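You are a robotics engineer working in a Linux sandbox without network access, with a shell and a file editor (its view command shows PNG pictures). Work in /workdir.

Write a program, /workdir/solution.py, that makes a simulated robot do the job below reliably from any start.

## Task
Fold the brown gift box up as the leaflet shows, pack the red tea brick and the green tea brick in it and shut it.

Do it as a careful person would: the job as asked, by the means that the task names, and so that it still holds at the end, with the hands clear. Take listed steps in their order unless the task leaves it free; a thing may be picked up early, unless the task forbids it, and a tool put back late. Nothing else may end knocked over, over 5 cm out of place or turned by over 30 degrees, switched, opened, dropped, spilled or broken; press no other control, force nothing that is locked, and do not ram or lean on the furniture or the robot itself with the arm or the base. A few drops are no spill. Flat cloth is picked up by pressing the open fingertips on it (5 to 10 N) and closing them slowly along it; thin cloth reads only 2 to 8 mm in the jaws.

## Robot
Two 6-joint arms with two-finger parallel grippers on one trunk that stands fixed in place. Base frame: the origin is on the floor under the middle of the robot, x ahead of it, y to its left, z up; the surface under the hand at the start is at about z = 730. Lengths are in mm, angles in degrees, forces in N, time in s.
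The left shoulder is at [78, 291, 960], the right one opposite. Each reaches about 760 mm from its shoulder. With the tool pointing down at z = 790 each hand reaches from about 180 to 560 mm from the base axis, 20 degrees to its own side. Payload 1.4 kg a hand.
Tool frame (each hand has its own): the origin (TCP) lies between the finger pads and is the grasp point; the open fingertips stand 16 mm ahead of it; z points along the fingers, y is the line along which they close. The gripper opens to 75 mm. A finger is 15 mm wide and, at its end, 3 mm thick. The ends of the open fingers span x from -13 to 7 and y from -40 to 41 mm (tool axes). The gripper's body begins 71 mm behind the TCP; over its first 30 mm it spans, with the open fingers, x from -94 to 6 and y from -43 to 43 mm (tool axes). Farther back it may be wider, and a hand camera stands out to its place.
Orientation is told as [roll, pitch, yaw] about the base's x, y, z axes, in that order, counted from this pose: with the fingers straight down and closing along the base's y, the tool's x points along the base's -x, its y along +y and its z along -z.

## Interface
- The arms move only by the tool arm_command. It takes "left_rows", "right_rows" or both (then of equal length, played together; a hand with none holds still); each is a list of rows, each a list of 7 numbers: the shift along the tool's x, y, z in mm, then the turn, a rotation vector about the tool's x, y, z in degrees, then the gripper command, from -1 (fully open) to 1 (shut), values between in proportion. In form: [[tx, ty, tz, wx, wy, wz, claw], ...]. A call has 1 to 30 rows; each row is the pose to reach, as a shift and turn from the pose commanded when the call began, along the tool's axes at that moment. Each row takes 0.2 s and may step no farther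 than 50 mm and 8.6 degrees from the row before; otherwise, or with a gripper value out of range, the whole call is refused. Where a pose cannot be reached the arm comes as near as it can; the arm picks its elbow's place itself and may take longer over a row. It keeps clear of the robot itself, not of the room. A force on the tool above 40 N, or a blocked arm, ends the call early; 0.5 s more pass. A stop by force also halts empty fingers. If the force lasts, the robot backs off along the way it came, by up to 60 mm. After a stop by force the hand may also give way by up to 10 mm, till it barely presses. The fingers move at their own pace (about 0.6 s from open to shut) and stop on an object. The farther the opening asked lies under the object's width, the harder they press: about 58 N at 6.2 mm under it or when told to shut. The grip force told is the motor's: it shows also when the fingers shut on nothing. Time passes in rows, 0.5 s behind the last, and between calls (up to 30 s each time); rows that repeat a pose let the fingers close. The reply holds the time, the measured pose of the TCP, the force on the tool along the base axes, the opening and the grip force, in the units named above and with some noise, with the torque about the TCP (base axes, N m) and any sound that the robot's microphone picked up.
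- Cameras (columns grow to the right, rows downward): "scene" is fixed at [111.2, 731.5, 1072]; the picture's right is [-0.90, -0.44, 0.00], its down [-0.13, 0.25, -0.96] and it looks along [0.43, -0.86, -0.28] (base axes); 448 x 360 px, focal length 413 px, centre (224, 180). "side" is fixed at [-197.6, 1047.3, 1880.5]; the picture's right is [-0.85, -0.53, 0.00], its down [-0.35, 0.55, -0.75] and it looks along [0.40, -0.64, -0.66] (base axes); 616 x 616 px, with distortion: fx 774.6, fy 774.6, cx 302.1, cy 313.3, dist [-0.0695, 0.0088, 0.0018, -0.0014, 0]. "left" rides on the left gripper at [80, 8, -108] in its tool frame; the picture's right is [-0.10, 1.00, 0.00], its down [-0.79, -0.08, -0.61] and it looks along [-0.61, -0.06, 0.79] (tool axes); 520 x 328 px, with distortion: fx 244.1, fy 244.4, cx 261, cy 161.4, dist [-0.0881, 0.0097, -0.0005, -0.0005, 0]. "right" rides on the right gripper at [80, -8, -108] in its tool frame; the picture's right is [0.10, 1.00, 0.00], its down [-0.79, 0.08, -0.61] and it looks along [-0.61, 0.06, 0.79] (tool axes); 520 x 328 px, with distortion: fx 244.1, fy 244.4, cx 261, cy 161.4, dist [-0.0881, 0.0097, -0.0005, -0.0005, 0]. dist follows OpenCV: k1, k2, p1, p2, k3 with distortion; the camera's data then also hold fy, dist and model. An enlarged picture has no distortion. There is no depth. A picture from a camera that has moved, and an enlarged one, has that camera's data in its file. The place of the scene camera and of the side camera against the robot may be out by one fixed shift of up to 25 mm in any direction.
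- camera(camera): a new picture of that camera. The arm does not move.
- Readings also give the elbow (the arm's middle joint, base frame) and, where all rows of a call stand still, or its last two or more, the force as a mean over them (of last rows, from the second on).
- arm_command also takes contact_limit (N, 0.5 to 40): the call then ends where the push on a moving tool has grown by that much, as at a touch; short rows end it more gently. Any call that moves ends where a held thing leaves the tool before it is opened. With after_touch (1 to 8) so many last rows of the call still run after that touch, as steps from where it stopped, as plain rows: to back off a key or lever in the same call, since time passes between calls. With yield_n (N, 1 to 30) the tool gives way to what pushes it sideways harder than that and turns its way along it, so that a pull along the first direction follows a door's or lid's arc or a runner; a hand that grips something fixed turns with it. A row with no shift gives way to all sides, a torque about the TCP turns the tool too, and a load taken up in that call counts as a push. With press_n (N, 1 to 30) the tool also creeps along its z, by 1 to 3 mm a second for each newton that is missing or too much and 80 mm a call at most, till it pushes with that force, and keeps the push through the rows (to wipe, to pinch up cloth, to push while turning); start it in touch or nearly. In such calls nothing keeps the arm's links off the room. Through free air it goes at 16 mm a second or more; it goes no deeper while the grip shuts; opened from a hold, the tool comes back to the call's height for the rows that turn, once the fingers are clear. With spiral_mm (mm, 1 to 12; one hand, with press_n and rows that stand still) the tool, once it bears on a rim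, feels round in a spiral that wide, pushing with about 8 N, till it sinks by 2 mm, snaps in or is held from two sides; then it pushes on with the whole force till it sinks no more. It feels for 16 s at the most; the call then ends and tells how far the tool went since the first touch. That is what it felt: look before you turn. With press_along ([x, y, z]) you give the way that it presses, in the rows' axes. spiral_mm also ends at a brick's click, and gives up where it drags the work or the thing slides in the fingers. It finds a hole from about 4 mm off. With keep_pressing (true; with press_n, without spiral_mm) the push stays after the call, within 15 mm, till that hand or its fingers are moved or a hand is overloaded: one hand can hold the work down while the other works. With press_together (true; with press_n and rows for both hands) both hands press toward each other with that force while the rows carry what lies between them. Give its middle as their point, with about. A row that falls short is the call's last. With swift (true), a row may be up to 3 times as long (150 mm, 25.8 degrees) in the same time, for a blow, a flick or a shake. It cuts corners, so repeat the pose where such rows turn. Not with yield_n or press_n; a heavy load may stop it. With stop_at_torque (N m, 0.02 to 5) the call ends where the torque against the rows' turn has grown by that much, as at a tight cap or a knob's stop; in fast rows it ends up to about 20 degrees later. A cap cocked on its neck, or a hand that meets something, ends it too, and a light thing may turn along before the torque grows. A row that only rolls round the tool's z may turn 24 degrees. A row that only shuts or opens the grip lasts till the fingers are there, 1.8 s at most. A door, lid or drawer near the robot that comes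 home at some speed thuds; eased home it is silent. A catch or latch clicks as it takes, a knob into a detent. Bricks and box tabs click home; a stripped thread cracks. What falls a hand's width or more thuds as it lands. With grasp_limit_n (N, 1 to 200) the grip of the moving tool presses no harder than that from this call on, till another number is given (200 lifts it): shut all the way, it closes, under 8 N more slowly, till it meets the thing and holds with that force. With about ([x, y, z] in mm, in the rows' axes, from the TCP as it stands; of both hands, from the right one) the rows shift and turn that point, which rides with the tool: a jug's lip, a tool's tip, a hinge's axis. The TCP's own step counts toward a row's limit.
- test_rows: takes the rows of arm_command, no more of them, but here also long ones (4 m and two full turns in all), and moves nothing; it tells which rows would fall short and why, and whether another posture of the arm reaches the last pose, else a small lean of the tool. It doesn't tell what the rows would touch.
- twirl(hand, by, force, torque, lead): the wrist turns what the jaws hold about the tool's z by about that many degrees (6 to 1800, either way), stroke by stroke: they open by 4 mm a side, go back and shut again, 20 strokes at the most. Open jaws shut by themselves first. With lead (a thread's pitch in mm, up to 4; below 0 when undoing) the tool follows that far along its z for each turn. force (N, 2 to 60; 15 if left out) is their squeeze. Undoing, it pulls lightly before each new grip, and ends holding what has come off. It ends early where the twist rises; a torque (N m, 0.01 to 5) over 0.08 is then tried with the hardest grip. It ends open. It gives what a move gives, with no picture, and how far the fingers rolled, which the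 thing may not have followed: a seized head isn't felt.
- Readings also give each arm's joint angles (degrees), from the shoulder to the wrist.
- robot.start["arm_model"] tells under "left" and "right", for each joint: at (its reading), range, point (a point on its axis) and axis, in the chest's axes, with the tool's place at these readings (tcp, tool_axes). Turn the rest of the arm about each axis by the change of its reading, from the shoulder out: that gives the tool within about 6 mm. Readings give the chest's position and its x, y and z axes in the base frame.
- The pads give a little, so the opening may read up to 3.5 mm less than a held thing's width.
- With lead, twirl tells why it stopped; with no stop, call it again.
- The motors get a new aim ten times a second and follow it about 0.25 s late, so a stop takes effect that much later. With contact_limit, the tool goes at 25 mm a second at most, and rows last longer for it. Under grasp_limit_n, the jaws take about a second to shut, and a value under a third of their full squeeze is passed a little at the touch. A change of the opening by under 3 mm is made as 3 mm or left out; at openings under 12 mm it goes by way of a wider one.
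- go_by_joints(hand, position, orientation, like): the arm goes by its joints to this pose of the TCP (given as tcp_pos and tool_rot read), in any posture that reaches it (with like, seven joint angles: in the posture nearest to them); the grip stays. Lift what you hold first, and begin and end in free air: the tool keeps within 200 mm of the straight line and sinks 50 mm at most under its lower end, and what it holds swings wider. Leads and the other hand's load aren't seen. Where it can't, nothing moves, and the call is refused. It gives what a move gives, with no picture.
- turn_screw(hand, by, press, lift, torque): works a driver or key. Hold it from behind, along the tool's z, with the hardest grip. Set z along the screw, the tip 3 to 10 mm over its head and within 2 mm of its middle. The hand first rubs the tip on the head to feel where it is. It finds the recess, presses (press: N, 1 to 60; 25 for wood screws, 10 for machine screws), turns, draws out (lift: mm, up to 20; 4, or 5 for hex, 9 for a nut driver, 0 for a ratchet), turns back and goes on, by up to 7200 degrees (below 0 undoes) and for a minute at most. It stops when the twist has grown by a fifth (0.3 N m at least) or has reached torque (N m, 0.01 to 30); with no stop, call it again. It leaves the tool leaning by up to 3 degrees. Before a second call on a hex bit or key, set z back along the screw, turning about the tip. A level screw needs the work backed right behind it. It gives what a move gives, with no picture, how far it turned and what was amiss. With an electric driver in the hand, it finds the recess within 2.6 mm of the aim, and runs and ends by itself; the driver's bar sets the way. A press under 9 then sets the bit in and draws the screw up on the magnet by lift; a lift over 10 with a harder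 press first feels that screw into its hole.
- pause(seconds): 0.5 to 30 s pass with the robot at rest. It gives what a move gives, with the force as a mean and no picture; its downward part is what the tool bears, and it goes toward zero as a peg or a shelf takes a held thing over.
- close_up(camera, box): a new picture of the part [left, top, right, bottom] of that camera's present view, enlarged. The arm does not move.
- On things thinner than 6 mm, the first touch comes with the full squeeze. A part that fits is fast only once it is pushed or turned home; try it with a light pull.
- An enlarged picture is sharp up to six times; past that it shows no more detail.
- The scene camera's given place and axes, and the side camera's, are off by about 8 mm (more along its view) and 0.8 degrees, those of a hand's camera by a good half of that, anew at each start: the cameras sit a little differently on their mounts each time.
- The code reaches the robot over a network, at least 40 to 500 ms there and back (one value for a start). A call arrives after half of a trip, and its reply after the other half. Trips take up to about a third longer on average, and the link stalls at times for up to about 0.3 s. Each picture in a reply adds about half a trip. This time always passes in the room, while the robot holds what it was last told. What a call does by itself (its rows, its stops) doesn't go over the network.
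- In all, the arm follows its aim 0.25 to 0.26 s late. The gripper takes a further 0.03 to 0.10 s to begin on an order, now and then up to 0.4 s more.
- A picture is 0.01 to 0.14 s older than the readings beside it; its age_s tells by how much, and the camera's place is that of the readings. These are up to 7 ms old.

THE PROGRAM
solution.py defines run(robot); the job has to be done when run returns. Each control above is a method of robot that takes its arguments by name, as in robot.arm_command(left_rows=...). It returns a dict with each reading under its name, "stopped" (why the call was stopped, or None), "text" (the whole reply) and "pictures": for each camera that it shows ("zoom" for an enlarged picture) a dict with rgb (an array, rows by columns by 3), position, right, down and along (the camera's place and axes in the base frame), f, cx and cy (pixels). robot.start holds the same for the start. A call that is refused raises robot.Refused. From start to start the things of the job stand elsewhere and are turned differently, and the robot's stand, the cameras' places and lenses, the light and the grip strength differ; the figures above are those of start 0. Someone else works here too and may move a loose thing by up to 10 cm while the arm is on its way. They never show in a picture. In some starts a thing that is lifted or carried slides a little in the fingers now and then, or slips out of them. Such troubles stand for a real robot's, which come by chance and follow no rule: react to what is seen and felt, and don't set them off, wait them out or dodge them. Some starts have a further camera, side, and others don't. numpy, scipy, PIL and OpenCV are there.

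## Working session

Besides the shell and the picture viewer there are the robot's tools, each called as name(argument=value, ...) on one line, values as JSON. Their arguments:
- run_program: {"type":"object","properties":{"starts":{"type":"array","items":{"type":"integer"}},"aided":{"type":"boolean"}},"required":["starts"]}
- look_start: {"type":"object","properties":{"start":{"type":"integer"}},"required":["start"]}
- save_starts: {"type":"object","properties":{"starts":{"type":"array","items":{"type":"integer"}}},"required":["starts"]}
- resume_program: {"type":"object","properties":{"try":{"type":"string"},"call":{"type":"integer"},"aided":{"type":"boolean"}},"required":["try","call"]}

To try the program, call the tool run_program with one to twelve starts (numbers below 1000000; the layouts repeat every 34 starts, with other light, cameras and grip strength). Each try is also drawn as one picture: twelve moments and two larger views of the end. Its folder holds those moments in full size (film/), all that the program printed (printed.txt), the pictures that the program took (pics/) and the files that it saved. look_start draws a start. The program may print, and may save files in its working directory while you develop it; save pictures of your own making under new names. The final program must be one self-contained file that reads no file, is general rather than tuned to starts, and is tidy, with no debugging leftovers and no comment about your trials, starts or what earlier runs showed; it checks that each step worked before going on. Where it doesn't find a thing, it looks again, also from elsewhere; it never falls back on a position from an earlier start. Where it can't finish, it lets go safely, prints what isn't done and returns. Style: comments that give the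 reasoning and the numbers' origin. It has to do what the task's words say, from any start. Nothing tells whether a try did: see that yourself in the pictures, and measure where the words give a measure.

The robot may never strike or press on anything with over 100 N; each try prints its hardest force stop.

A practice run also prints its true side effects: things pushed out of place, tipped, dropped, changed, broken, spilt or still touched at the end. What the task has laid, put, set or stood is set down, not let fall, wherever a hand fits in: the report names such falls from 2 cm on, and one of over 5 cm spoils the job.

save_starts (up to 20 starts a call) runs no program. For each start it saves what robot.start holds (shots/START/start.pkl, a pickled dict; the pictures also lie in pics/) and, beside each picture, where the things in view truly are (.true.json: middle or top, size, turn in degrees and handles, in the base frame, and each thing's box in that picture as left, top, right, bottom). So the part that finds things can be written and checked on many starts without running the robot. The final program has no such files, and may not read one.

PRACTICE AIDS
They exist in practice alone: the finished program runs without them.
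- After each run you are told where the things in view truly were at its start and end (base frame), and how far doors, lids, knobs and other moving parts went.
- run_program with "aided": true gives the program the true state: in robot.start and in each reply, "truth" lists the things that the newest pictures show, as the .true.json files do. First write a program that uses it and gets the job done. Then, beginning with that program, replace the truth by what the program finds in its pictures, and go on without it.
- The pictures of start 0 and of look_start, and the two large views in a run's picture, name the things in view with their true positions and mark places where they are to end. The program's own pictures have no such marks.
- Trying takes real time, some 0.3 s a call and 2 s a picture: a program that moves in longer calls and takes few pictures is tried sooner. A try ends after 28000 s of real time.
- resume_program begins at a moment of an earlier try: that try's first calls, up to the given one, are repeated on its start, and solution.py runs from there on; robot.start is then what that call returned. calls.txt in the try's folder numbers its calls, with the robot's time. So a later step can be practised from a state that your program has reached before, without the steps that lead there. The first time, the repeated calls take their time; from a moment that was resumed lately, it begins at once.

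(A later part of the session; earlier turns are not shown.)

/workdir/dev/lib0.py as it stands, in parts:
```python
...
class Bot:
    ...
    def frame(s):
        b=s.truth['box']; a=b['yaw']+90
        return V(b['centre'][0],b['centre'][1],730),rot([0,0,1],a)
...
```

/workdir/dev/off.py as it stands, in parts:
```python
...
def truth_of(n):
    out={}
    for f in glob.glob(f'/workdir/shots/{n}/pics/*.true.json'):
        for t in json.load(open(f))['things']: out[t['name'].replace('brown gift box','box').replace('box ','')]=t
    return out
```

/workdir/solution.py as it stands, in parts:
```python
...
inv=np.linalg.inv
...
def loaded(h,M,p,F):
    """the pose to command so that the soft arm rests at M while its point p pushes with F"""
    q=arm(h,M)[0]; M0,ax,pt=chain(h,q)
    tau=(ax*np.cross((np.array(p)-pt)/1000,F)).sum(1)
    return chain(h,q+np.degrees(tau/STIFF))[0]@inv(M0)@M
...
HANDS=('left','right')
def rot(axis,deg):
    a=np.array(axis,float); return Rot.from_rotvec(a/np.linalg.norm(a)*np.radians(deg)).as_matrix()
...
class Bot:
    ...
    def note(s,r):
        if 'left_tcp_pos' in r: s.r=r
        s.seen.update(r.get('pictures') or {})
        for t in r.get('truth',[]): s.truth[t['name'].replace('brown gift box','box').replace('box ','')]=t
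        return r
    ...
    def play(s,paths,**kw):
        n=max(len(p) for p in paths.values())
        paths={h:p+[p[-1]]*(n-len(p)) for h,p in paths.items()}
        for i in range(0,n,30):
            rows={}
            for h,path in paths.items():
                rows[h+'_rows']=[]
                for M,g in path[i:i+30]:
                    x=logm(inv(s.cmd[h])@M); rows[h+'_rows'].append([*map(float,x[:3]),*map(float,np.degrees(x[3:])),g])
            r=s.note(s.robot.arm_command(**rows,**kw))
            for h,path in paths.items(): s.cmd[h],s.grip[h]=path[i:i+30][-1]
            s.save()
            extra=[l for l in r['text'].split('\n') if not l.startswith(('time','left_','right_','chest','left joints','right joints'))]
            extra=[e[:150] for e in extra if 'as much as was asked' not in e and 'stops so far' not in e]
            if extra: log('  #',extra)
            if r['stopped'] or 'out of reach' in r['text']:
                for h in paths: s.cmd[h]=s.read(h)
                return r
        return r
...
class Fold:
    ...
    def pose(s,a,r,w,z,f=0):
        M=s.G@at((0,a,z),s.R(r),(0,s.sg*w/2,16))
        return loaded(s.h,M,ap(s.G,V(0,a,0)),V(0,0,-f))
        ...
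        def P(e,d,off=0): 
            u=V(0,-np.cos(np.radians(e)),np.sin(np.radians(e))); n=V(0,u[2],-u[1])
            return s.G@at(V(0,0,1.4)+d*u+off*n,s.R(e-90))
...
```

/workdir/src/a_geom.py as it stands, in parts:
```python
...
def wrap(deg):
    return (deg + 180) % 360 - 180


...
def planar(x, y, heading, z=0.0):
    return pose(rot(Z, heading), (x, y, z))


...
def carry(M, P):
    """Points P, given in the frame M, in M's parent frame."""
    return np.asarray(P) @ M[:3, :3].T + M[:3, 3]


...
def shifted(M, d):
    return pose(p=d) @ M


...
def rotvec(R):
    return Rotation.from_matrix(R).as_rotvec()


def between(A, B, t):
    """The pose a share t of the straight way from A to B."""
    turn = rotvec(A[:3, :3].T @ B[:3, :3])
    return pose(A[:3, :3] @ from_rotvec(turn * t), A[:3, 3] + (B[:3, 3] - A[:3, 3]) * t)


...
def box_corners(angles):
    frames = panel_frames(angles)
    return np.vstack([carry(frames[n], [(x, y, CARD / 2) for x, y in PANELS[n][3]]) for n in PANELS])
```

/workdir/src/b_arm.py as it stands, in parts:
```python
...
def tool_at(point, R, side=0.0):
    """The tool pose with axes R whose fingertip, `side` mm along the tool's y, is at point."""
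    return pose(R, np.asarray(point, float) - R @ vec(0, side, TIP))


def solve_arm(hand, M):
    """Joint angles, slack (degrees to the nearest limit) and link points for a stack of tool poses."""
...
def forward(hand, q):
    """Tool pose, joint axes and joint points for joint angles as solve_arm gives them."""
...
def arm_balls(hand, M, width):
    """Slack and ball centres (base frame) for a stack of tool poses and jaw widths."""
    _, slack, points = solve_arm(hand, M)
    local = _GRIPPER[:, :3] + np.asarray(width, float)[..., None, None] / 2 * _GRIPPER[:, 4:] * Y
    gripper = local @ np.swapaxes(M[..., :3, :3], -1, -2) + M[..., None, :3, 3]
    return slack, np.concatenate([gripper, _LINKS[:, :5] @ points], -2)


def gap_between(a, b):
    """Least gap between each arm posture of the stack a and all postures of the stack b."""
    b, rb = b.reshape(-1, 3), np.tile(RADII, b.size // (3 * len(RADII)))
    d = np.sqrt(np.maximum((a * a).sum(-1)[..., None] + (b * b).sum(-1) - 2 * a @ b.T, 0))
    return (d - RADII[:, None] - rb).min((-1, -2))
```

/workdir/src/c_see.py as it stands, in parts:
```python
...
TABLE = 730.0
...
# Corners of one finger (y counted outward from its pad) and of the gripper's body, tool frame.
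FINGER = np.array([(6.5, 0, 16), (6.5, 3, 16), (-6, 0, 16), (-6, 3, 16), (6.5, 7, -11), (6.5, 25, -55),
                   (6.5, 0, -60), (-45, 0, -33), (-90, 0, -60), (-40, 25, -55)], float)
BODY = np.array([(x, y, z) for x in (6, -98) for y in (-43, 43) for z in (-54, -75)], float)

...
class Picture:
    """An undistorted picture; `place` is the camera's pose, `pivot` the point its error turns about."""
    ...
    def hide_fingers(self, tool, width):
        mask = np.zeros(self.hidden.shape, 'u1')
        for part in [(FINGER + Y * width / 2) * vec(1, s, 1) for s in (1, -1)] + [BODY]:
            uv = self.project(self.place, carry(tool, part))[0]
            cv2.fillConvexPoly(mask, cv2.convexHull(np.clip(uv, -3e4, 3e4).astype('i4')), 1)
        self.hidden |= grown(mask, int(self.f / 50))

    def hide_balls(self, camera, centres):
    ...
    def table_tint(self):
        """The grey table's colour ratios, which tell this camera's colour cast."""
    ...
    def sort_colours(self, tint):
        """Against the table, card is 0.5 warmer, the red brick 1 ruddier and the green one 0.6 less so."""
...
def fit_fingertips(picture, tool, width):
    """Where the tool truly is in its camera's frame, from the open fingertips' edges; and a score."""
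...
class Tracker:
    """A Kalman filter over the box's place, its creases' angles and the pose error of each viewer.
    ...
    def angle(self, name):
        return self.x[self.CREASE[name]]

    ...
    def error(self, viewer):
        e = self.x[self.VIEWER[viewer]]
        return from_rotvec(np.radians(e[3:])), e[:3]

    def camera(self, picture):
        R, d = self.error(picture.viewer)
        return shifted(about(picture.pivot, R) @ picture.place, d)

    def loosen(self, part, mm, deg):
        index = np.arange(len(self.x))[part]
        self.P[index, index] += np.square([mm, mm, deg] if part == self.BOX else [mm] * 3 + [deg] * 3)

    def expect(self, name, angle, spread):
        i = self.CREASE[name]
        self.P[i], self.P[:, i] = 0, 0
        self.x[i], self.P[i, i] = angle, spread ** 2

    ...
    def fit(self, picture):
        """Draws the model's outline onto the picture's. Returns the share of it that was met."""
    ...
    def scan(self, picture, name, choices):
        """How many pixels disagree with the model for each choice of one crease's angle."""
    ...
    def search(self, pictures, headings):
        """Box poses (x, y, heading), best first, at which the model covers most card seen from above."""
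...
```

View /tmp/m.png

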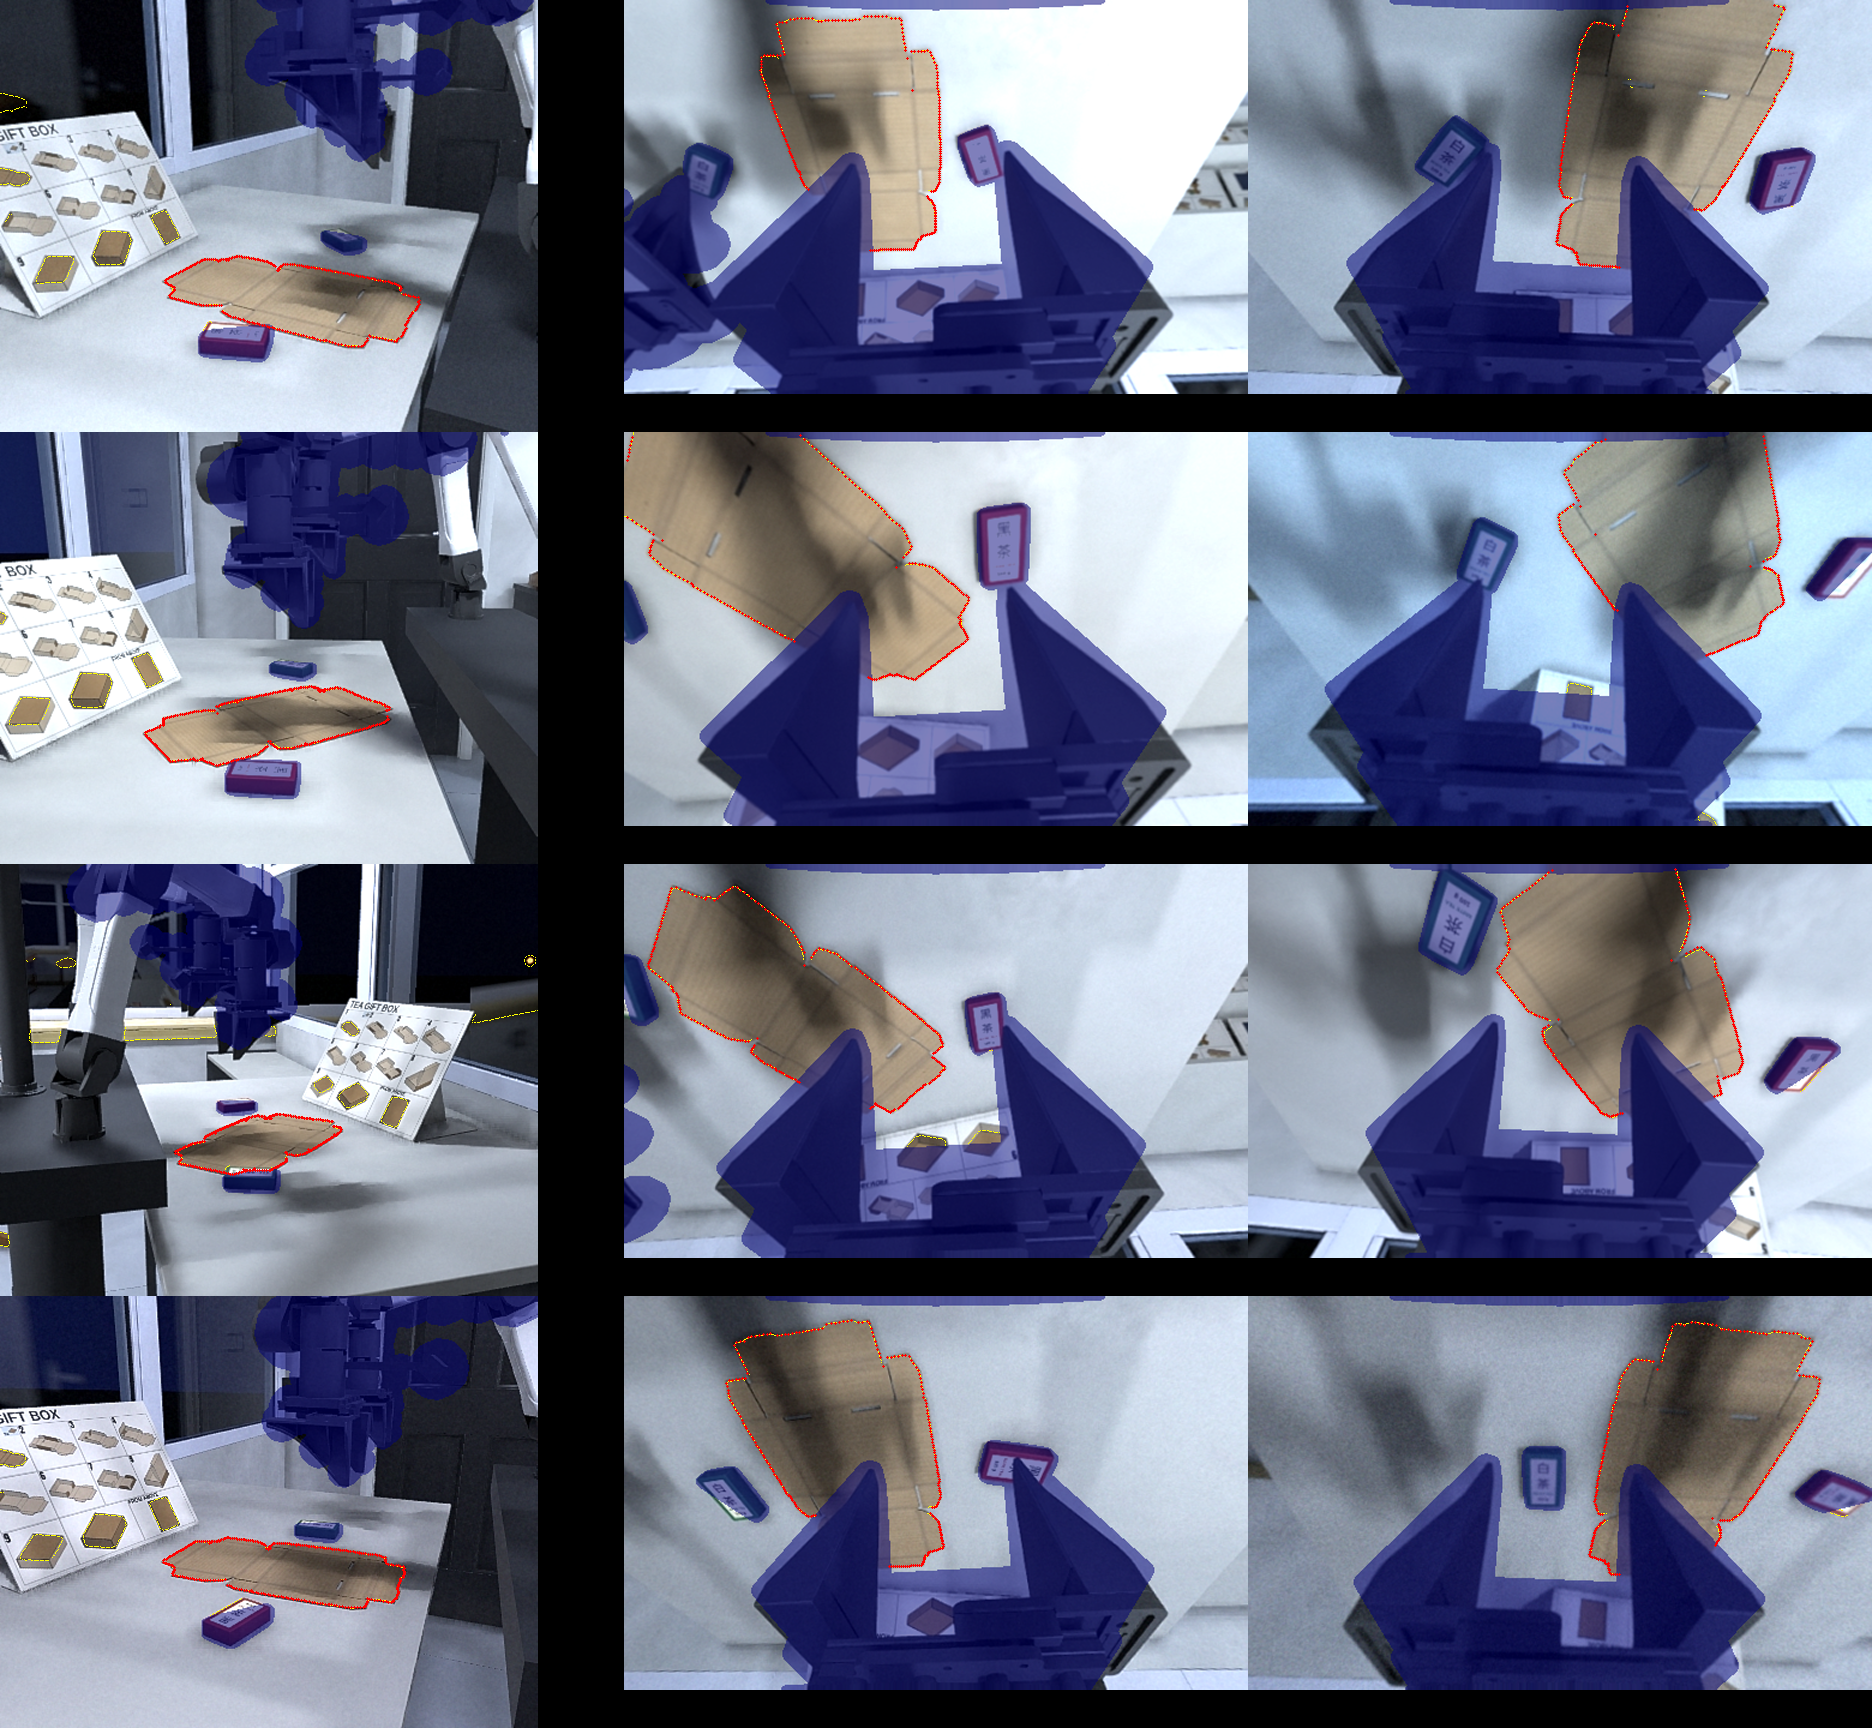

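```bash
cd /workdir; python3 - <<'E'
s=open('src/c_see.py').read()
s=s.replace("""FINGER = np.array([(6.5, 0, 16), (6.5, 3, 16), (-6, 0, 16), (-6, 3, 16), (6.5, 7, -11), (6.5, 25, -55),
                   (6.5, 0, -60), (-45, 0, -33), (-90, 0, -60), (-40, 25, -55)], float)
BODY = np.array([(x, y, z) for x in (6, -98) for y in (-43, 43) for z in (-54, -75)], float)""",
"""FINGER = np.array([(6.5, 0, 16), (6.5, 3, 16), (-6, 0, 16), (-6, 3, 16), (6.5, 7, -11), (6.5, 27, -55),
                   (6.5, 27, -72), (6.5, 0, -72), (-45, 0, -33), (-80, 0, -60), (-40, 27, -72)], float)
BODY = np.array([(x, y, z) for x in (6, -98) for y in (-43, 43) for z in (-62, -80)], float)""")
open('src/c_see.py','w').write(s)
E
cat > src/d_rig.py <<'E'


# ---------------------------------------------------------------- moving and looking
PLATFORM = (vec(-200, -400, 865), vec(165, 400, 925))  # the slab that carries the arms
REST = {hand: tool_at((290, 430 * SIGN[hand], 880), rot(Z, 15 * SIGN[hand]) @ DOWN) for hand in HANDS}
OPEN = 75.0


class Stuck(Exception):
    """The job cannot go on."""


def room_gap(balls, far):
    """Least gap of each posture to the robot's platform and to the leaflet, which leans back from x = far."""
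    platform = np.linalg.norm(np.maximum(np.maximum(PLATFORM[0] - balls, balls - PLATFORM[1]), 0), axis=-1)
    leaflet = (far - balls[..., 0]) * cos(20) + (balls[..., 2] - TABLE) * sin(20)
    return (np.minimum(platform, leaflet) - RADII).min(-1)


class Rig:
    """The robot, moved by true poses: the tracker's error estimates are taken out of each command."""

    def __init__(self, robot):
        self.robot, self.reply, self.world = robot, robot.start, Tracker()
        self.command = {hand: self.read(hand) for hand in HANDS}
        self.opening = {hand: self.width(hand) for hand in HANDS}
        self.looked_from = dict(self.command)
        self.mount = {hand: np.eye(4) for hand in HANDS}
        self.tint, self.far, self.heard = {}, 620.0, ''

    def read(self, hand):
        turn = Rotation.from_euler('xyz', self.reply[hand + '_tool_rot'], degrees=True).as_matrix()
        return pose(turn @ DOWN, self.reply[hand + '_tcp_pos'])

    def true(self, hand, M=None):
        M = self.read(hand) if M is None else M
        R, d = self.world.error(hand)
        return pose(R @ M[:3, :3], M[:3, 3] + d)

    def told(self, hand, M):
        R, d = self.world.error(hand)
        return pose(R.T @ M[:3, :3], M[:3, 3] - d)

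    def aim(self, hand):
        return self.true(hand, self.command[hand])

    def width(self, hand):
        return self.reply[hand + '_gripper_width']

    def force(self, hand):
        return vec(*self.reply.get(hand + '_mean force', self.reply[hand + '_ft_force']))

    def balls(self, hand):
        return arm_balls(hand, self.true(hand), self.width(hand))[1]

    def play(self, paths, **options):
        """Plays lists of (commanded pose, opening), one for each hand. False if the arm was stopped."""
        count = max(map(len, paths.values()))
        paths = {hand: path + path[-1:] * (count - len(path)) for hand, path in paths.items()}
        for first in range(0, count, 30):
            rows = {}
            for hand, path in paths.items():
                steps = [(inv(self.command[hand]) @ M, opening) for M, opening in path[first:first + 30]]
                rows[hand + '_rows'] = [[*M[:3, 3].tolist(), *np.degrees(rotvec(M[:3, :3])).tolist(),
                                         float(np.clip(1 - 2 * opening / OPEN, -1, 1))] for M, opening in steps]
            self.note(self.robot.arm_command(**rows, **options))
            cut_short = bool(self.reply['stopped']) or 'out of reach' in self.reply['text']
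            for hand, path in paths.items():
                self.command[hand], self.opening[hand] = path[first:first + 30][-1]
                if cut_short:
                    self.command[hand] = self.read(hand)
            if cut_short:
                return False
        return True

    def note(self, reply):
        self.reply = reply
        self.heard += ' '.join(line for line in reply['text'].lower().split('\n') if 'sound' in line or 'click' in line)

    def wait(self, seconds):
        self.note(self.robot.pause(seconds=seconds))

    def go(self, hand, *way, step=25, turn=6, hold=1, **options):
        """Straight moves through true poses, each alone or paired with a jaw opening; step and turn per row."""
        here, opening, path = self.command[hand], self.opening[hand], []
        for goal in way:
            goal, opening = goal if isinstance(goal, tuple) else (goal, opening)
            goal = self.told(hand, goal)
            count = max(np.linalg.norm(goal[:3, 3] - here[:3, 3]) / step,
                        np.degrees(np.linalg.norm(rotvec(here[:3, :3].T @ goal[:3, :3]))) / turn, 1)
            path += [(between(here, goal, t), opening) for t in np.linspace(0, 1, int(np.ceil(count)) + 1)[1:]]
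            here = goal
        return self.play({hand: path + path[-1:] * hold}, **options)

    def grip(self, hand, opening, limit=200, rows=4):
        return self.go(hand, (self.aim(hand), opening), hold=rows, grasp_limit_n=limit)

    def settle(self, hand, M, offset=(0, 0, 0)):
        """Friction leaves the arm short of its aim. Makes that up and returns the offset that it took."""
        offset = vec(*offset)
        for _ in range(2):
            short = M[:3, 3] - self.true(hand)[:3, 3]
            if np.linalg.norm(short) < 0.8:
                break
            offset = np.clip(offset + 0.8 * short, -12, 12)
            self.go(hand, shifted(M, offset), step=4)
        return offset

    def _route(self, hand, goal, clear):
        """A way by the joints, with the shoulder lifting the arm over what stands on the table."""
        start, end = solve_arm(hand, self.command[hand])[0], solve_arm(hand, goal)[0]
        t = np.linspace(0, 1, 61)
        onward, arch = np.clip((t - 0.1) / 0.8, 0, 1), np.clip(np.minimum(t, 1 - t) / 0.2, 0, 1)
        other, best = self.balls(OTHER[hand]), None
        for lift in range(0, 36, 5):
            joints = start + np.outer(onward, end - start) - np.outer(arch, vec(0, lift, 0, 0, 0, 0))
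            poses = np.array([forward(hand, q)[0] for q in joints])
            balls = arm_balls(hand, poses, OPEN)[1]
            height = (balls[..., 2] - RADII).min(-1) - TABLE
            floor = np.minimum(clear, np.interp(t, (0, 0.2, 0.8, 1), (height[0] - 2, clear, clear, height[-1] - 2)))
            gaps = np.minimum(room_gap(balls, self.far), gap_between(balls, other))
            margin = min((height - floor).min(), (gaps - min(15, gaps[0] - 2, gaps[-1] - 2)).min())
            if best is None or margin > best[0]:
                best = margin, poses
            if margin >= 0:
                break
        return best

    def travel(self, hand, M, opening=None, clear=60):
        """Takes the hand through free air to M, `clear` mm above the table on the way."""
        opening = self.opening[hand] if opening is None else opening
        goal = self.told(hand, M)
        margin, poses = self._route(hand, goal, clear)
        path, last = [], self.command[hand]
        for this, ahead in zip(poses, poses[1:]):
            turn = np.degrees(np.linalg.norm(rotvec(last[:3, :3].T @ ahead[:3, :3])))
            if turn > 8.3 or np.linalg.norm(ahead[:3, 3] - last[:3, 3]) > 40:
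                path.append(this)
                last = this
        way = [(self.true(hand, this), opening) for this in path] + [(M, opening)]
        return self.go(hand, *way, step=45, turn=8.4, hold=2)

    def rest(self, hand):
        if np.linalg.norm(self.command[hand][:3, 3] - REST[hand][:3, 3]) > 40:
            self.travel(hand, REST[hand], OPEN)

    def picture(self, viewer):
        picture = Picture(self.robot.camera(camera=viewer)['pictures'][viewer], viewer)
        if viewer in HANDS:
            tool, before = self.read(viewer), self.looked_from[viewer]
            picture.place, picture.pivot = picture.place @ self.mount[viewer], tool[:3, 3]
            picture.hide_fingers(tool, self.width(viewer))
            # The hand's error changes with its posture, by some mm and a degree or two at most.
            mm = np.linalg.norm(tool[:3, 3] - before[:3, 3])
            deg = np.degrees(np.linalg.norm(rotvec(before[:3, :3].T @ tool[:3, :3])))
            self.world.loosen(Tracker.VIEWER[viewer], min(0.5 + mm / 80 + deg / 25, 4), min(0.2 + deg / 60, 1.5))
            self.looked_from[viewer] = tool
        for hand in HANDS:
            if hand != viewer:
                picture.hide_balls(self.world.camera(picture), self.balls(hand))
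        if viewer not in self.tint:
            self.tint[viewer] = picture.table_tint()
        picture.sort_colours(self.tint[viewer])
        return picture

    def calibrate(self, hand):
        """Finds how the hand's camera sits on its mount, from the fingertips that it sees. Returns a score."""
        picture = Picture(self.robot.close_up(camera=hand, box=[150, 70, 370, 209])['pictures']['zoom'], hand)
        tool, score = fit_fingertips(picture, self.read(hand), self.width(hand))
        return inv(picture.place) @ self.read(hand) @ inv(tool), score

    def look(self, viewer, **unsure):
        """Brings the tracker up to date from one picture. `unsure` creases are tried over a range first."""
        picture, world = self.picture(viewer), self.world
        before = world.x.copy(), world.P.copy()
        met = world.fit(picture)
        for name, (low, high) in unsure.items():
            choices = np.arange(low, high + 1, 4.0)
            costs = world.scan(picture, name, choices) + abs(choices - world.angle(name)) / 4
            if abs(choices[costs.argmin()] - world.angle(name)) > 8:
                world.x, world.P = before[0].copy(), before[1].copy()
                world.expect(name, choices[costs.argmin()], 5)
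                before = world.x.copy(), world.P.copy()
                met = world.fit(picture)
        return met
E
cat > src/e_plan.py <<'E'


# ---------------------------------------------------------------- choosing how to stand
class Stance:
    """One way to do a piece of work: its settings, and the tool poses (box frame) that it passes."""

    def __init__(self, poses, width, cost=0.0, **settings):
        self.poses, self.width, self.cost = np.array(poses), width, cost
        self.__dict__.update(settings)


def margins(hand, stance, boxes, far):
    """For each box pose, how far the stance keeps from joint limits (degrees) and from the room (mm)."""
    slack, balls = arm_balls(hand, boxes[:, None] @ stance.poses, stance.width)
    return np.minimum(np.minimum(slack, room_gap(balls, far) / 2).min(1), 15) - stance.cost, balls


def choose(work, box, far):
    """The best (margin, hand, stance, stance of the holding hand) for the box where it lies."""
    def ranked(stances, hand):
        found = [(*margins(hand, stance, box[None], far), stance) for stance in stances]
        return sorted(((m[0], hand, stance, balls[0]) for m, balls, stance in found), key=lambda f: -f[0])

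    workers = sorted(sum((ranked(work.stances, hand) for hand in work.hands), []), key=lambda f: -f[0])
    if not work.holds:
        return (*workers[0][:3], None)
    holders, best = {hand: ranked(work.holds, hand) for hand in HANDS}, (-999, *workers[0][1:3], work.holds[0])
    for margin, hand, stance, balls in workers:
        for held, _, hold, hold_balls in holders[OTHER[hand]]:
            if min(margin, held) <= max(best[0], -5):
                break
            both = min(margin, held, gap_between(balls, hold_balls).min() / 2 - stance.cost - hold.cost)
            if both > best[0]:
                best = both, hand, stance, hold
    return best
E
cat > src/f_work.py <<'E'


# ---------------------------------------------------------------- the pieces of work
class Crease:
    """Tool poses about a crease. Its frame has y inward and z up; a positive roll leans the hand inward."""

    def __init__(self, frame, flip, lean):
        self.frame, self.flip, self.lean = frame, flip, lean

    def tool(self, y, z, roll, inner=0.0):
        """The pose (box frame) with the point `inner` mm inward of the fingertips' middle at (y, z)."""
        axes = rot(X, -roll) @ rot(Y, self.lean) @ rot(Z, 90 - 90 * self.flip) @ DOWN
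        return self.frame @ tool_at((0, y, z), axes, self.flip * inner)

    def where(self, tool, inner=0.0):
        """(y, z) of that point for a tool pose in the box frame."""
        return carry(inv(self.frame) @ tool, (0, self.flip * inner, TIP))[1:]


def on_panel(angle, reach, off=0.0):
    """(y, z) of a point `reach` out from the crease and `off` to the inside of the panel's middle plane."""
    return vec(-reach * cos(angle) + off * sin(angle), CARD / 2 + reach * sin(angle) + off * cos(angle))


class Work:
    hands, holds = HANDS, ()

    def start(self, rig, hand, stance):
        self.rig, self.world, self.hand, self.stance = rig, rig.world, hand, stance

    def placed(self, M, push=(0, 0, 0)):
        """A box-frame pose in the base frame, commanded past it so far that the tips push so (box frame, N)."""
        box = self.world.box()
        return loaded(self.hand, box @ M, box[:3, :3] @ push)

    def tool(self):
        return inv(self.world.box()) @ self.rig.true(self.hand)

    def go(self, *way, **options):
        return self.rig.go(self.hand, *way, **options)


class Panel(Work):
    """Stands up a panel that lies flat on the table, with one hand: pinch, bite, and squeeze past upright."""
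    PINCH, BITE = 45, 55

    def __init__(self, name, frames, length, overfold):
        self.name, self.length, self.overfold = name, length, overfold
        creases = [Crease(frame, flip, lean) for frame in frames for flip in (1, -1) for lean in (0, -10, 10)]
        self.stances = [Stance([c.tool(5, 0, self.PINCH, 22), c.tool(-length, 5, self.BITE - 90),
                                c.tool(-length - 10, 45, self.BITE - 90), c.tool(0, 70, 0)],
                               45, abs(c.lean) / 4, crease=c) for c in creases]

    def land(self, inside, roll, width, **look):
        """Sets the inner fingertip down `inside` the crease. Returns the height that it reads there."""
        crease = self.stance.crease
        self.rig.look(self.hand, **look)
        hover = self.placed(crease.tool(inside, 14, roll, width / 2))
        self.go(hover, step=10)
        offset = self.rig.settle(self.hand, hover) * (1, 1, 0)
        self.go(shifted(self.placed(crease.tool(inside, -2, roll, width / 2)), offset), step=4)
        log('land', f1(offset), f1(crease.where(self.tool(), width / 2)), f0(self.rig.force(self.hand)))
        return crease.where(self.tool(), width / 2)[1]

    def pinch(self):
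        """Clamps the panel between its crease and its cut edge and rolls the hand about the crease."""
        rig, crease, length, inside, press = self.rig, self.stance.crease, self.length, 5, 23
        span = inside + length

        def at(roll, width, force, above=0):
            return self.placed(crease.tool(inside, floor + above, roll, width / 2), -force * Z)

        rig.travel(self.hand, self.placed(crease.tool(inside, 45, -4.5, span / 2 + 4)), span + 8)
        floor = self.land(inside, -4.5, span + 8)
        self.go(at(-4.5, span + 8, press), step=3)
        self.go((at(-4.5, span, press), 0), hold=5, grasp_limit_n=13)
        held = rig.width(self.hand)
        st('shut', f1(crease.where(self.tool(), held / 2)))
        if held > length - 6:
            for roll in (15, 30, self.PINCH):
                self.go(at(roll, held - 1.2 * (roll / self.PINCH) ** 2, press), turn=1.5, hold=0)
                st(f'roll{roll}', f1(crease.where(self.tool(), rig.width(self.hand) / 2)))
            rig.wait(1.5)
            snap(self.hand)
            self.go((at(self.PINCH, held + 8, press / 2), held + 8), hold=2, grasp_limit_n=200)
        self.go((at(10, span + 12, 0, 6), span + 12), at(0, span + 12, 0, 35), turn=6, grasp_limit_n=200)
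        self.world.expect(self.name, 18, 8)
        self.world.loosen(Tracker.BOX, 2, 0.5)
        st('pinched')

    def bite(self, to=105):
        """Slips the lower pad under the raised edge, shuts, and swings the panel up about its crease."""
        rig, crease, length, width = self.rig, self.stance.crease, self.length, 22
        along, across = on_panel(self.BITE, 1) - on_panel(self.BITE, 0), on_panel(self.BITE, 0, 1) - on_panel(0, 0)

        def lower(point):
            return self.placed(crease.tool(*point, self.BITE - 90, -width / 2))

        def lower_tip():
            return crease.where(self.tool(), -width / 2)

        rig.travel(self.hand, lower((-length - 12, 30)), width, clear=25)
        rig.look(self.hand, **{self.name: (0, 40)})
        edge = on_panel(self.world.angle(self.name), length)
        self.go(lower((edge[0] - 14, 10)), step=10, hold=0)
        self.go(lower((edge[0] - 14, -3)), step=3)
        lift = vec(0, lower_tip()[1] - 1.5)  # the lower finger's back touches 1.5 mm under its pad's end
        st('table', f1(lower_tip()))
        depth = min(16, (edge[1] - 4.4) / along[1])
        before, under = edge + 5 * along - width / 2 * across + lift, edge - 1.2 * across - depth * along + lift
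        before[1] = max(before[1], under[1] + 1)
        self.go(lower(before + (-2, 5)), lower(before), step=5)
        offset = rig.settle(self.hand, lower(before))
        self.go(shifted(lower(under + (1.5, 0)), offset), step=3, hold=2)
        st('under', f1(under), f1(lower_tip()), f1(offset))
        snap(self.hand)
        rig.grip(self.hand, 0, 45, rows=3)
        st('bit')

        def swung(angle):
            return self.placed(crease.tool(*(on_panel(angle, length - depth) + lift), angle - 90))

        self.go(swung(self.BITE), step=3)
        st('aligned')
        self.go(*map(swung, np.linspace(self.BITE, to, 8)), turn=4, hold=6)
        st('swung')
        self.go(*map(swung, np.linspace(to, 75, 4)), turn=5, hold=0)
        self.go((swung(75), 30), hold=2, grasp_limit_n=200)
        self.go(self.placed(crease.tool(*on_panel(75, length + 25), -15)))
        self.world.expect(self.name, 0.55 * to, 10)
        self.world.loosen(Tracker.BOX, 5, 2)
        st('bitten')

    def squeeze(self):
        """With the inner fingertip standing on the card, the outer one folds the panel far past upright."""
        rig, crease, length, press = self.rig, self.stance.crease, self.length, 24
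        inside, reach = length + 8, 0.62 * length
        rig.travel(self.hand, self.placed(crease.tool(inside, length + 14, 3, OPEN / 2)), OPEN, clear=45)
        floor = self.land(inside, 3, OPEN, **{self.name: (20, 100)})

        def at(angle, force=press):
            y, z = on_panel(angle, reach, -CARD / 2) - (inside, CARD)
            roll = np.degrees(np.arctan2(z, -y)) * np.interp(angle, (70, 110), (0.12, 1))
            width = -y / cos(roll)
            return self.placed(crease.tool(inside, floor, roll, width / 2), -force * Z), width

        self.go(self.placed(crease.tool(inside, floor, 3, OPEN / 2), -press * Z), step=3)
        for angles in ((50, 60, 70, 80, 90), (100, 110, 120), np.linspace(120, self.overfold, 4)[1:]):
            self.go(*map(at, angles), step=2.5, turn=2.5, hold=2)
            w = rig.width(self.hand)
            st(f'sq{angles[-1]}', f'w{at(angles[-1])[1]:.0f}', f1(crease.where(self.tool(), w / 2)), f1(crease.where(self.tool(), -w / 2)))
        rig.wait(6)
        st('held')
        snap(self.hand)
        self.go(*[at(angle, 12) for angle in (120, 100, 80, 60)], step=5, turn=5, hold=0)
        self.go(self.placed(crease.tool(inside, length + 20, 3, 30)), step=15)
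        self.world.expect(self.name, 0.6 * self.overfold, 8)
        self.world.loosen(Tracker.BOX, 3, 1)
        rig.look(self.hand, **{self.name: (20, 110)})
        st('squeezed')


def side_work(side):
    s = SIGN[side]
    return Panel(side + ' side', [planar(x, 81.5 * s, 90 + 90 * s) for x in (0,)], 39.4, 140)


def wing_work(side):
    s = SIGN[side]
    return Panel(side + ' lid wing', [planar(178, 77 * s, 90 + 90 * s)], 31.3, 152)


def flap_work():
    return Panel('lid flap', [planar(228.3, 0, 90)], 30.7, 152)


def survey(rig):
    """Finds the blank, and calibrates the hand cameras on the way."""
    world = rig.world
    for hand in HANDS:
        rig.travel(hand, tool_at((290, 190 * SIGN[hand], 980), rot(Z, -15 * SIGN[hand]) @ DOWN), OPEN)
    for hand in HANDS:
        rig.mount[hand], score = rig.calibrate(hand)
        log('cal', hand, '%.2f' % score, f1(rig.mount[hand][:3, 3]))
    pictures = [rig.picture(viewer) for viewer in ('scene', *HANDS)]
    world.x[:2] = 420, 0
    world.x[:3] = world.search(pictures, range(0, 360, 8))[0]
    world.P[:3, :3] = np.diag([15, 15, 5]) ** 2
    log('survey', [world.fit(picture) for picture in pictures])
    corners = carry(world.box(), box_corners({}))
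    rig.near, rig.far = corners[:, 0].min(), corners[:, 0].max() + 10
    st('found', rig.near, rig.far)
E
cat > dev/dbg.py <<'E'


# ---- development harness
import pickle, copy, sys, os
LOG = open('log.txt', 'a')
def log(*a):
    print(*a, file=LOG); LOG.flush()
f1 = lambda v: '[' + ' '.join('%.1f' % x for x in v) + ']'
f0 = lambda v: '[' + ' '.join('%.0f' % x for x in v) + ']'
ab = lambda k: ''.join(w[0] for w in k.split()).upper() if k != 'lid' else 'LID'
class Dev:
    truth = {}; calls = 0; rig = None; saved = []; shown = {}
class Proxy:
    def __init__(s, robot):
        s._r = robot; s.start = robot.start; s.Refused = robot.Refused; s.note(robot.start)
    def note(s, r):
        for t in r.get('truth', []): Dev.truth[t['name'].replace('brown gift box', 'box').replace('box ', '')] = t
        if 'left_tcp_pos' in r:
            extra = [l[:160] for l in r['text'].split('\n') if l and not l.startswith(('time', 'left_', 'right_', 'chest', 'left joints', 'right joints')) and 'as much as was asked' not in l and 'stops so far' not in l]
            if extra and Dev.calls: log('  #', Dev.calls, extra)
        return r
    def __getattr__(s, name):
        def call(**k):
            r = getattr(s._r, name)(**k); Dev.calls += 1
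            return s.note(r)
        return call
def st(tag, *more):
    rig = Dev.rig; w = rig.world; tr = Dev.truth; s = ''
    for h in HANDS:
        if np.linalg.norm(rig.command[h][:3, 3] - REST[h][:3, 3]) > 40 and rig.read(h)[2, 3] < 900:
            s += f" {h[0]}:F{f0(w.box()[:3, :3].T @ rig.force(h))} w{rig.width(h)} g{rig.reply[h + '_grasp_force']:.0f}"
    if 'box' in tr:
        b = tr['box']; now = {k: t['now'] for k, t in tr.items() if 'now' in t}
        s += f" B{f0(b['centre'][:2])}{wrap(b['yaw'] + 90):.0f}{' tilt%d' % b['tilt'] if b['tilt'] else ''}"
        s += ''.join(f" {ab(k)}={a:.0f}" for k, a in now.items() if abs(a - Dev.shown.get(k, 0)) > 0.7); Dev.shown.update({k: a for k, a in now.items() if abs(a - Dev.shown.get(k, 0)) > 0.7})
    log(f"{tag} c{Dev.calls} t{rig.reply['time']:.0f}" + s, *more)
def snap(v):
    if SNAP: Dev.rig.robot.camera(camera=v)
SNAP = True
_look = Rig.look
def look(self, viewer, *a, **k):
    met = _look(self, viewer, *a, **k); w = self.world; tr = Dev.truth
    off = ''.join(f" {ab(n)}={w.angle(n):.0f}" + (f"/{tr[n]['now']:.0f}" if n in tr else '') for n in HINGES if n in k or (n in tr and abs(w.angle(n) - tr[n]['now']) > 4))
    log(f"  look {viewer} c{Dev.calls} met{met:.2f} box{f1(w.x[:3])} err{f1(w.x[Tracker.VIEWER[viewer]])}{off}")
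    return met
Rig.look = look
_picture = Rig.picture
def picture(self, viewer):
    p = _picture(self, viewer); os.makedirs('seen', exist_ok=True)
    pickle.dump(dict(x=self.world.x, P=self.world.P, tint=self.tint[viewer], place=p.place, pivot=p.pivot, hidden=np.packbits(p.hidden), viewer=viewer, truth=Dev.truth), open(f'seen_{Dev.calls:04d}.pkl', 'wb'))
    return p
Rig.picture = picture
def mark(name, **more):
    """a moment that a later try can resume from"""
    rig = Dev.rig
    Dev.saved.append(dict(name=name, calls=Dev.calls, time=rig.reply['time'], truth=dict(Dev.truth), x=rig.world.x.copy(), P=rig.world.P.copy(), more=more,
                          rig=copy.deepcopy({k: v for k, v in rig.__dict__.items() if k not in ('robot', 'world')})))
    pickle.dump(Dev.saved, open('marks.pkl', 'wb')); log(f'== mark {name} call {Dev.calls}')
def begin(robot):
    """the rig, fresh or as it was at the mark of an earlier try that this try resumes; and that mark's name"""
    import glob
    rig = Dev.rig = Rig.__new__(Rig)
    t = robot.start.get('time', 0)
    if t:
        for f in sorted(glob.glob('/workdir/runs/*/marks.pkl'), reverse=True):
            marks = pickle.load(open(f, 'rb'))
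            hit = [i for i, m in enumerate(marks) if abs(m['time'] - t) < 0.06 and np.allclose(m['rig']['reply']['left_tcp_pos'] + m['rig']['reply']['right_tcp_pos'], robot.start['left_tcp_pos'] + robot.start['right_tcp_pos'], atol=1.5)]
            if hit:
                m = marks[hit[-1]]; Dev.saved = marks[:hit[-1] + 1]; Dev.truth.update(m['truth']); rig.__init__(Proxy(robot)); Dev.calls = m['calls']
                rig.__dict__.update(copy.deepcopy(m['rig'])); rig.world.x, rig.world.P = m['x'].copy(), m['P'].copy()
                log('resumed', f, m['name']); return rig, m['name']
        raise RuntimeError('no mark at %s' % t)
    rig.__init__(Proxy(robot))
    return rig, None
E
cat > dev/mk.sh <<'E'
cd /workdir; cat src/[a-f]_*.py dev/dbg.py "${@/#/dev/}" > solution.py; python3 -m py_compile solution.py
E
cat > dev/x1.py <<'E'
def run(robot):
    rig, at = begin(robot)
    survey(rig); mark('survey')
    works = [side_work('left'), side_work('right')]
    works.sort(key=lambda w: -choose(w, rig.world.box(), rig.far)[0])
    for w in works:
        m, hand, stance, _ = choose(w, rig.world.box(), rig.far)
        log(w.name, m, hand, stance.crease.flip, stance.crease.lean)
        if m < 2: continue
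        rig.rest(OTHER[hand]); w.start(rig, hand, stance)
        w.pinch(); mark(w.name + ' pinched'); w.bite(); mark(w.name + ' bitten'); w.squeeze(); mark(w.name)
E
bash dev/mk.sh x1.py
cat > /tmp/t2.py <<'E'
exec(open('/workdir/dev/off.py').read())
exec(''.join(open(f'/workdir/src/{n}.py').read() for n in ('d_rig','e_plan','f_work')))
L=[]
for n in range(34):
    tr=truth_of(n); b=tr['box']; h=b['yaw']+90
    d=np.array(tr['right side']['centre'][:2])-b['centre'][:2]
    if d@[sin(h),-cos(h)]<0: h+=180
    B=planar(*b['centre'][:2],wrap(h),TABLE); c=carry(B,box_corners({})); near,far=c[:,0].min(),c[:,0].max()+10
    bricks={k:carry(inv(B),tr[k+' tea brick']['centre'])[:2] for k in('red','green')}
    L.append(dict(B=B,near=near,far=far,bricks={k:planar(*tr[k+' tea brick']['centre'][:2],tr[k+' tea brick']['yaw']+90,TABLE) for k in bricks}))
    o=[choose(side_work(s),B,far) for s in HANDS]
    print(n,b['centre'][:2],'%.0f'%wrap(h),'band %.0f %.0f'%(near,far),[(round(m),h[0],s.crease.flip,s.crease.lean) for m,h,s,_ in o],bricks['red'].round(),bricks['green'].round())
pickle.dump(L,open('/workdir/dev/layouts.pkl','wb'))
E
python3 /tmp/t2.py
```

```text
0 [387.0, 59.0] -1 band 233 657 [(12, 'l', -1, 10), (-20, 'l', -1, -10)] [ 37. 182.] [  51. -261.]
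1 [438.0, -6.0] 16 band 273 714 [(-16, 'l', 1, 10), (5, 'r', 1, -10)] [ 77. 170.] [ -35. -261.]
2 [390.0, 7.0] -18 band 224 665 [(12, 'l', -1, 10), (-8, 'r', -1, -10)] [ -9. 195.] [  63. -263.]
3 [438.0, 7.0] 0 band 285 707 [(-14, 'l', -1, 10), (-15, 'r', 1, -10)] [  3. 208.] [  55. -199.]
4 [446.0, 37.0] 1 band 292 716 [(-3, 'l', -1, 10), (-25, 'r', 1, -10)] [ 35. 224.] [  46. -196.]
5 [352.0, -46.0] -4 band 195 625 [(-8, 'l', -1, 10), (12, 'r', 1, -10)] [ 12. 233.] [  74. -208.]
6 [438.0, -6.0] 7 band 279 713 [(-19, 'l', -1, 10), (-5, 'r', 1, -10)] [ 62. 278.] [  63. -192.]
7 [398.0, 127.0] -9 band 238 673 [(15, 'l', -1, 0), (-13, 'l', 1, -10)] [ 19. 216.] [  10. -209.]
8 [395.0, 29.0] 9 band 235 670 [(0, 'l', -1, 10), (-5, 'r', 1, -10)] [ 13. 270.] [  26. -217.]
9 [392.0, -39.0] 39 band 228 642 [(-7, 'r', -1, 10), (10, 'r', 1, -10)] [181. 181.] [-128. -214.]
10 [351.0, 97.0] -33 band 184 611 [(15, 'l', -1, 0), (-10, 'l', 1, 10)] [-81. 178.] [ 157. -183.]
11 [438.0, -47.0] -2 band 283 709 [(-25, 'l', -1, 10), (3, 'r', 1, -10)] [  4. 212.] [ -13. -214.]
12 [451.0, 1.0] 13 band 288 727 [(-21, 'l', -1, 10), (-4, 'r', 1, -10)] [ 20. 269.] [ -55. -162.]
13 [447.0, -110.0] -30 band 279 712 [(-32, 'l', -1, 10), (-7, 'r', 1, -10)] [-140.  220.] [  73. -186.]
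14 [387.0, -16.0] -9 band 227 662 [(4, 'l', -1, 10), (-3, 'r', 1, -10)] [ 23. 196.] [ 115. -202.]
15 [494.0, 40.0] 21 band 327 768 [(-20, 'l', 1, 10), (-26, 'r', 1, -10)] [105. 239.] [   1. -176.]
16 [402.0, -48.0] 1 band 248 672 [(-19, 'l', -1, 10), (12, 'r', 1, -10)] [ 65. 225.] [ -24. -201.]Traceback (most recent call last):
  File "/tmp/t2.py", line 6, in <module>
    d=np.array(tr['right side']['centre'][:2])-b['centre'][:2]
               ~~^^^^^^^^^^^^^^
KeyError: 'right side'
```

```bash
cd /workdir; cat > /tmp/t2.py <<'E'
exec(open('/workdir/dev/off.py').read())
exec(''.join(open(f'/workdir/src/{n}.py').read() for n in ('d_rig','e_plan','f_work')))
L=[]
for n in range(34):
    tr=truth_of(n); b=tr['box']; h=b['yaw']+90
    d=np.array(tr['front wall']['centre'][:2])-b['centre'][:2]
    if d@[cos(h),sin(h)]>0: h+=180
    B=planar(*b['centre'][:2],wrap(h),TABLE); c=carry(B,box_corners({})); near,far=c[:,0].min(),c[:,0].max()+10
    bricks={k:carry(inv(B),tr[k+' tea brick']['centre'])[:2] for k in('red','green')}
    L.append(dict(B=B,near=near,far=far,bricks={k:planar(*tr[k+' tea brick']['centre'][:2],tr[k+' tea brick']['yaw']+90,TABLE) for k in bricks}))
    s=''
    for roll,leans in ((38,(0,-10,10)),(38,(0,-10,10,-20,20)),(45,(0,-10,10,-20,20)),(45,(0,-10,10,-20,20,-30,30))):
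        best=[]
        for side in HANDS:
            w=side_work(side); cs=[Crease(planar(x,81.5*SIGN[side],90+90*SIGN[side]),f,l) for x in (-45,0,45) for f in (1,-1) for l in leans]
            w.stances=[Stance([c.tool(5,0,roll,22),c.tool(-39,5,-35),c.tool(-49,45,-35),c.tool(0,70,0)],45,0,crease=c) for c in cs]
            best.append(round(choose(w,B,far)[0]))
        s+=' '+str(best)
    print(n,b['centre'][:2],'%.0f'%wrap(h),'band %.0f %.0f'%(near,far),s)
pickle.dump(L,open('/workdir/dev/layouts.pkl','wb'))
E
python3 /tmp/t2.py
```

```text
0 [387.0, 59.0] -1 band 233 657  [15, 3] [15, 11] [15, 1] [15, 13]
1 [438.0, -6.0] 16 band 273 714  [-4, 15] [7, 15] [-3, 15] [3, 15]
2 [390.0, 7.0] -18 band 224 665  [15, 1] [15, 10] [15, -6] [15, 4]
3 [438.0, 7.0] 0 band 285 707  [15, 13] [15, 15] [15, 15] [15, 15]
4 [446.0, 37.0] 1 band 292 716  [15, 1] [15, 15] [15, 5] [15, 15]
5 [352.0, -46.0] -4 band 195 625  [10, 15] [15, 15] [11, 15] [15, 15]
6 [438.0, -6.0] 7 band 279 713  [6, 15] [15, 15] [5, 15] [15, 15]
7 [398.0, 127.0] -9 band 238 673  [15, 6] [15, 14] [15, 14] [15, 15]
8 [395.0, 29.0] 9 band 235 670  [15, 15] [15, 15] [15, 15] [15, 15]
9 [392.0, -39.0] 39 band 228 642  [-3, 15] [10, 15] [10, 15] [12, 15]
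10 [351.0, 97.0] -33 band 184 611  [15, 0] [15, 0] [15, 0] [15, 1]
11 [438.0, -47.0] -2 band 283 709  [-1, 15] [15, 15] [4, 15] [15, 15]
12 [451.0, 1.0] 13 band 288 727  [-2, 15] [11, 15] [-5, 15] [9, 15]
13 [447.0, -110.0] -30 band 279 712  [-3, 12] [15, 15] [14, 7] [15, 15]
14 [387.0, -16.0] -9 band 227 662  [15, 13] [15, 15] [15, 12] [15, 15]
15 [494.0, 40.0] 21 band 327 768  [-12, 2] [5, 15] [-6, 15] [1, 15]Traceback (most recent call last):
  File "/tmp/t2.py", line 6, in <module>
    d=np.array(tr['front wall']['centre'][:2])-b['centre'][:2]
               ~~^^^^^^^^^^^^^^
KeyError: 'front wall'
```

```bash
cd /workdir; cat > /tmp/t2.py <<'E'
exec(open('/workdir/dev/off.py').read())
exec(''.join(open(f'/workdir/src/{n}.py').read() for n in ('d_rig','e_plan','f_work')))
L=[]
for n in range(34):
    tr=truth_of(n); b=tr['box']; h=b['yaw']+90
    if n in (19,32): h=h if abs(wrap(h))>90 else h+180
    else: h=h if abs(wrap(h))<90 else h+180
    B=planar(*b['centre'][:2],wrap(h),TABLE); c=carry(B,box_corners({})); near,far=c[:,0].min(),c[:,0].max()+10
    L.append(dict(B=B,near=near,far=far,bricks={k:planar(*tr[k+' tea brick']['centre'][:2],tr[k+' tea brick']['yaw']+90,TABLE) for k in ('red','green')}))
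    s=''
    for roll,leans in ((38,(0,-10,10)),(40,(0,-10,10,-15,15)),(45,(0,-10,10,-20,20))):
        best=[]
        for side in HANDS:
            w=side_work(side); cs=[Crease(planar(x,81.5*SIGN[side],90+90*SIGN[side]),f,l) for x in (-45,0,45) for f in (1,-1) for l in leans]
            w.stances=[Stance([c.tool(5,0,roll,22),c.tool(-39,5,-35),c.tool(-49,45,-35),c.tool(0,70,0)],45,0,crease=c) for c in cs]
            best.append(round(choose(w,B,far)[0]))
        s+=' '+str(best)
    if n>14: print(n,b['centre'][:2],'%.0f'%wrap(h),'band %.0f %.0f'%(near,far),s)
pickle.dump(L,open('/workdir/dev/layouts.pkl','wb'))
E
python3 /tmp/t2.py
python3 - <<'E'
s=open('/workdir/src/f_work.py').read()
s=s.replace("PINCH, BITE = 45, 55","PINCH, BITE = 42, 55").replace("for lean in (0, -10, 10)]","for lean in (0, -8, 8, -15, 15)]").replace("for x in (0,)]","for x in (0, -40, 40)]")
s=s.replace("45, abs(c.lean) / 4, crease=c)","45, abs(c.lean) / 3, crease=c)")
open('/workdir/src/f_work.py','w').write(s)
E
bash dev/mk.sh x1.py
```

```text
15 [494.0, 40.0] 21 band 327 768  [-12, 2] [-9, 12] [-6, 15]
16 [402.0, -48.0] 1 band 248 672  [4, 15] [7, 15] [4, 15]
17 [390.0, -24.0] 14 band 226 666  [2, 15] [-1, 15] [-3, 15]
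18 [388.0, 52.0] 5 band 231 661  [15, 11] [15, 15] [15, 13]
19 [450.0, 32.0] -136 band 221 621  [-13, 4] [-3, 4] [8, 7]
20 [396.0, 31.0] 4 band 239 669  [15, 15] [15, 15] [15, 15]
21 [396.0, -9.0] 3 band 240 668  [15, 15] [15, 15] [12, 15]
22 [388.0, 77.0] -36 band 222 643  [15, 10] [15, 12] [15, 10]
23 [339.0, 137.0] -19 band 173 614  [15, 12] [15, 12] [15, 12]
24 [443.0, 62.0] -17 band 277 719  [15, -11] [15, -6] [15, 6]
25 [396.0, 117.0] -13 band 233 672  [15, 6] [15, 9] [15, 15]
26 [340.0, -69.0] -5 band 183 613  [5, 15] [8, 15] [5, 15]
27 [445.0, -12.0] -25 band 277 716  [15, 2] [15, 0] [15, -3]
28 [453.0, 14.0] -14 band 289 729  [15, -11] [15, -8] [15, -5]
29 [392.0, 52.0] 1 band 238 662  [15, 7] [15, 10] [15, 6]
30 [391.0, 131.0] 7 band 232 666  [15, -7] [15, -4] [15, -3]
31 [449.0, 122.0] -1 band 295 719  [15, -16] [15, -11] [15, -8]
32 [503.0, -6.0] -176 band 240 670  [2, -8] [9, -7] [12, -7]
33 [444.0, 53.0] -17 band 278 720  [15, -8] [15, -7] [15, 1]
```

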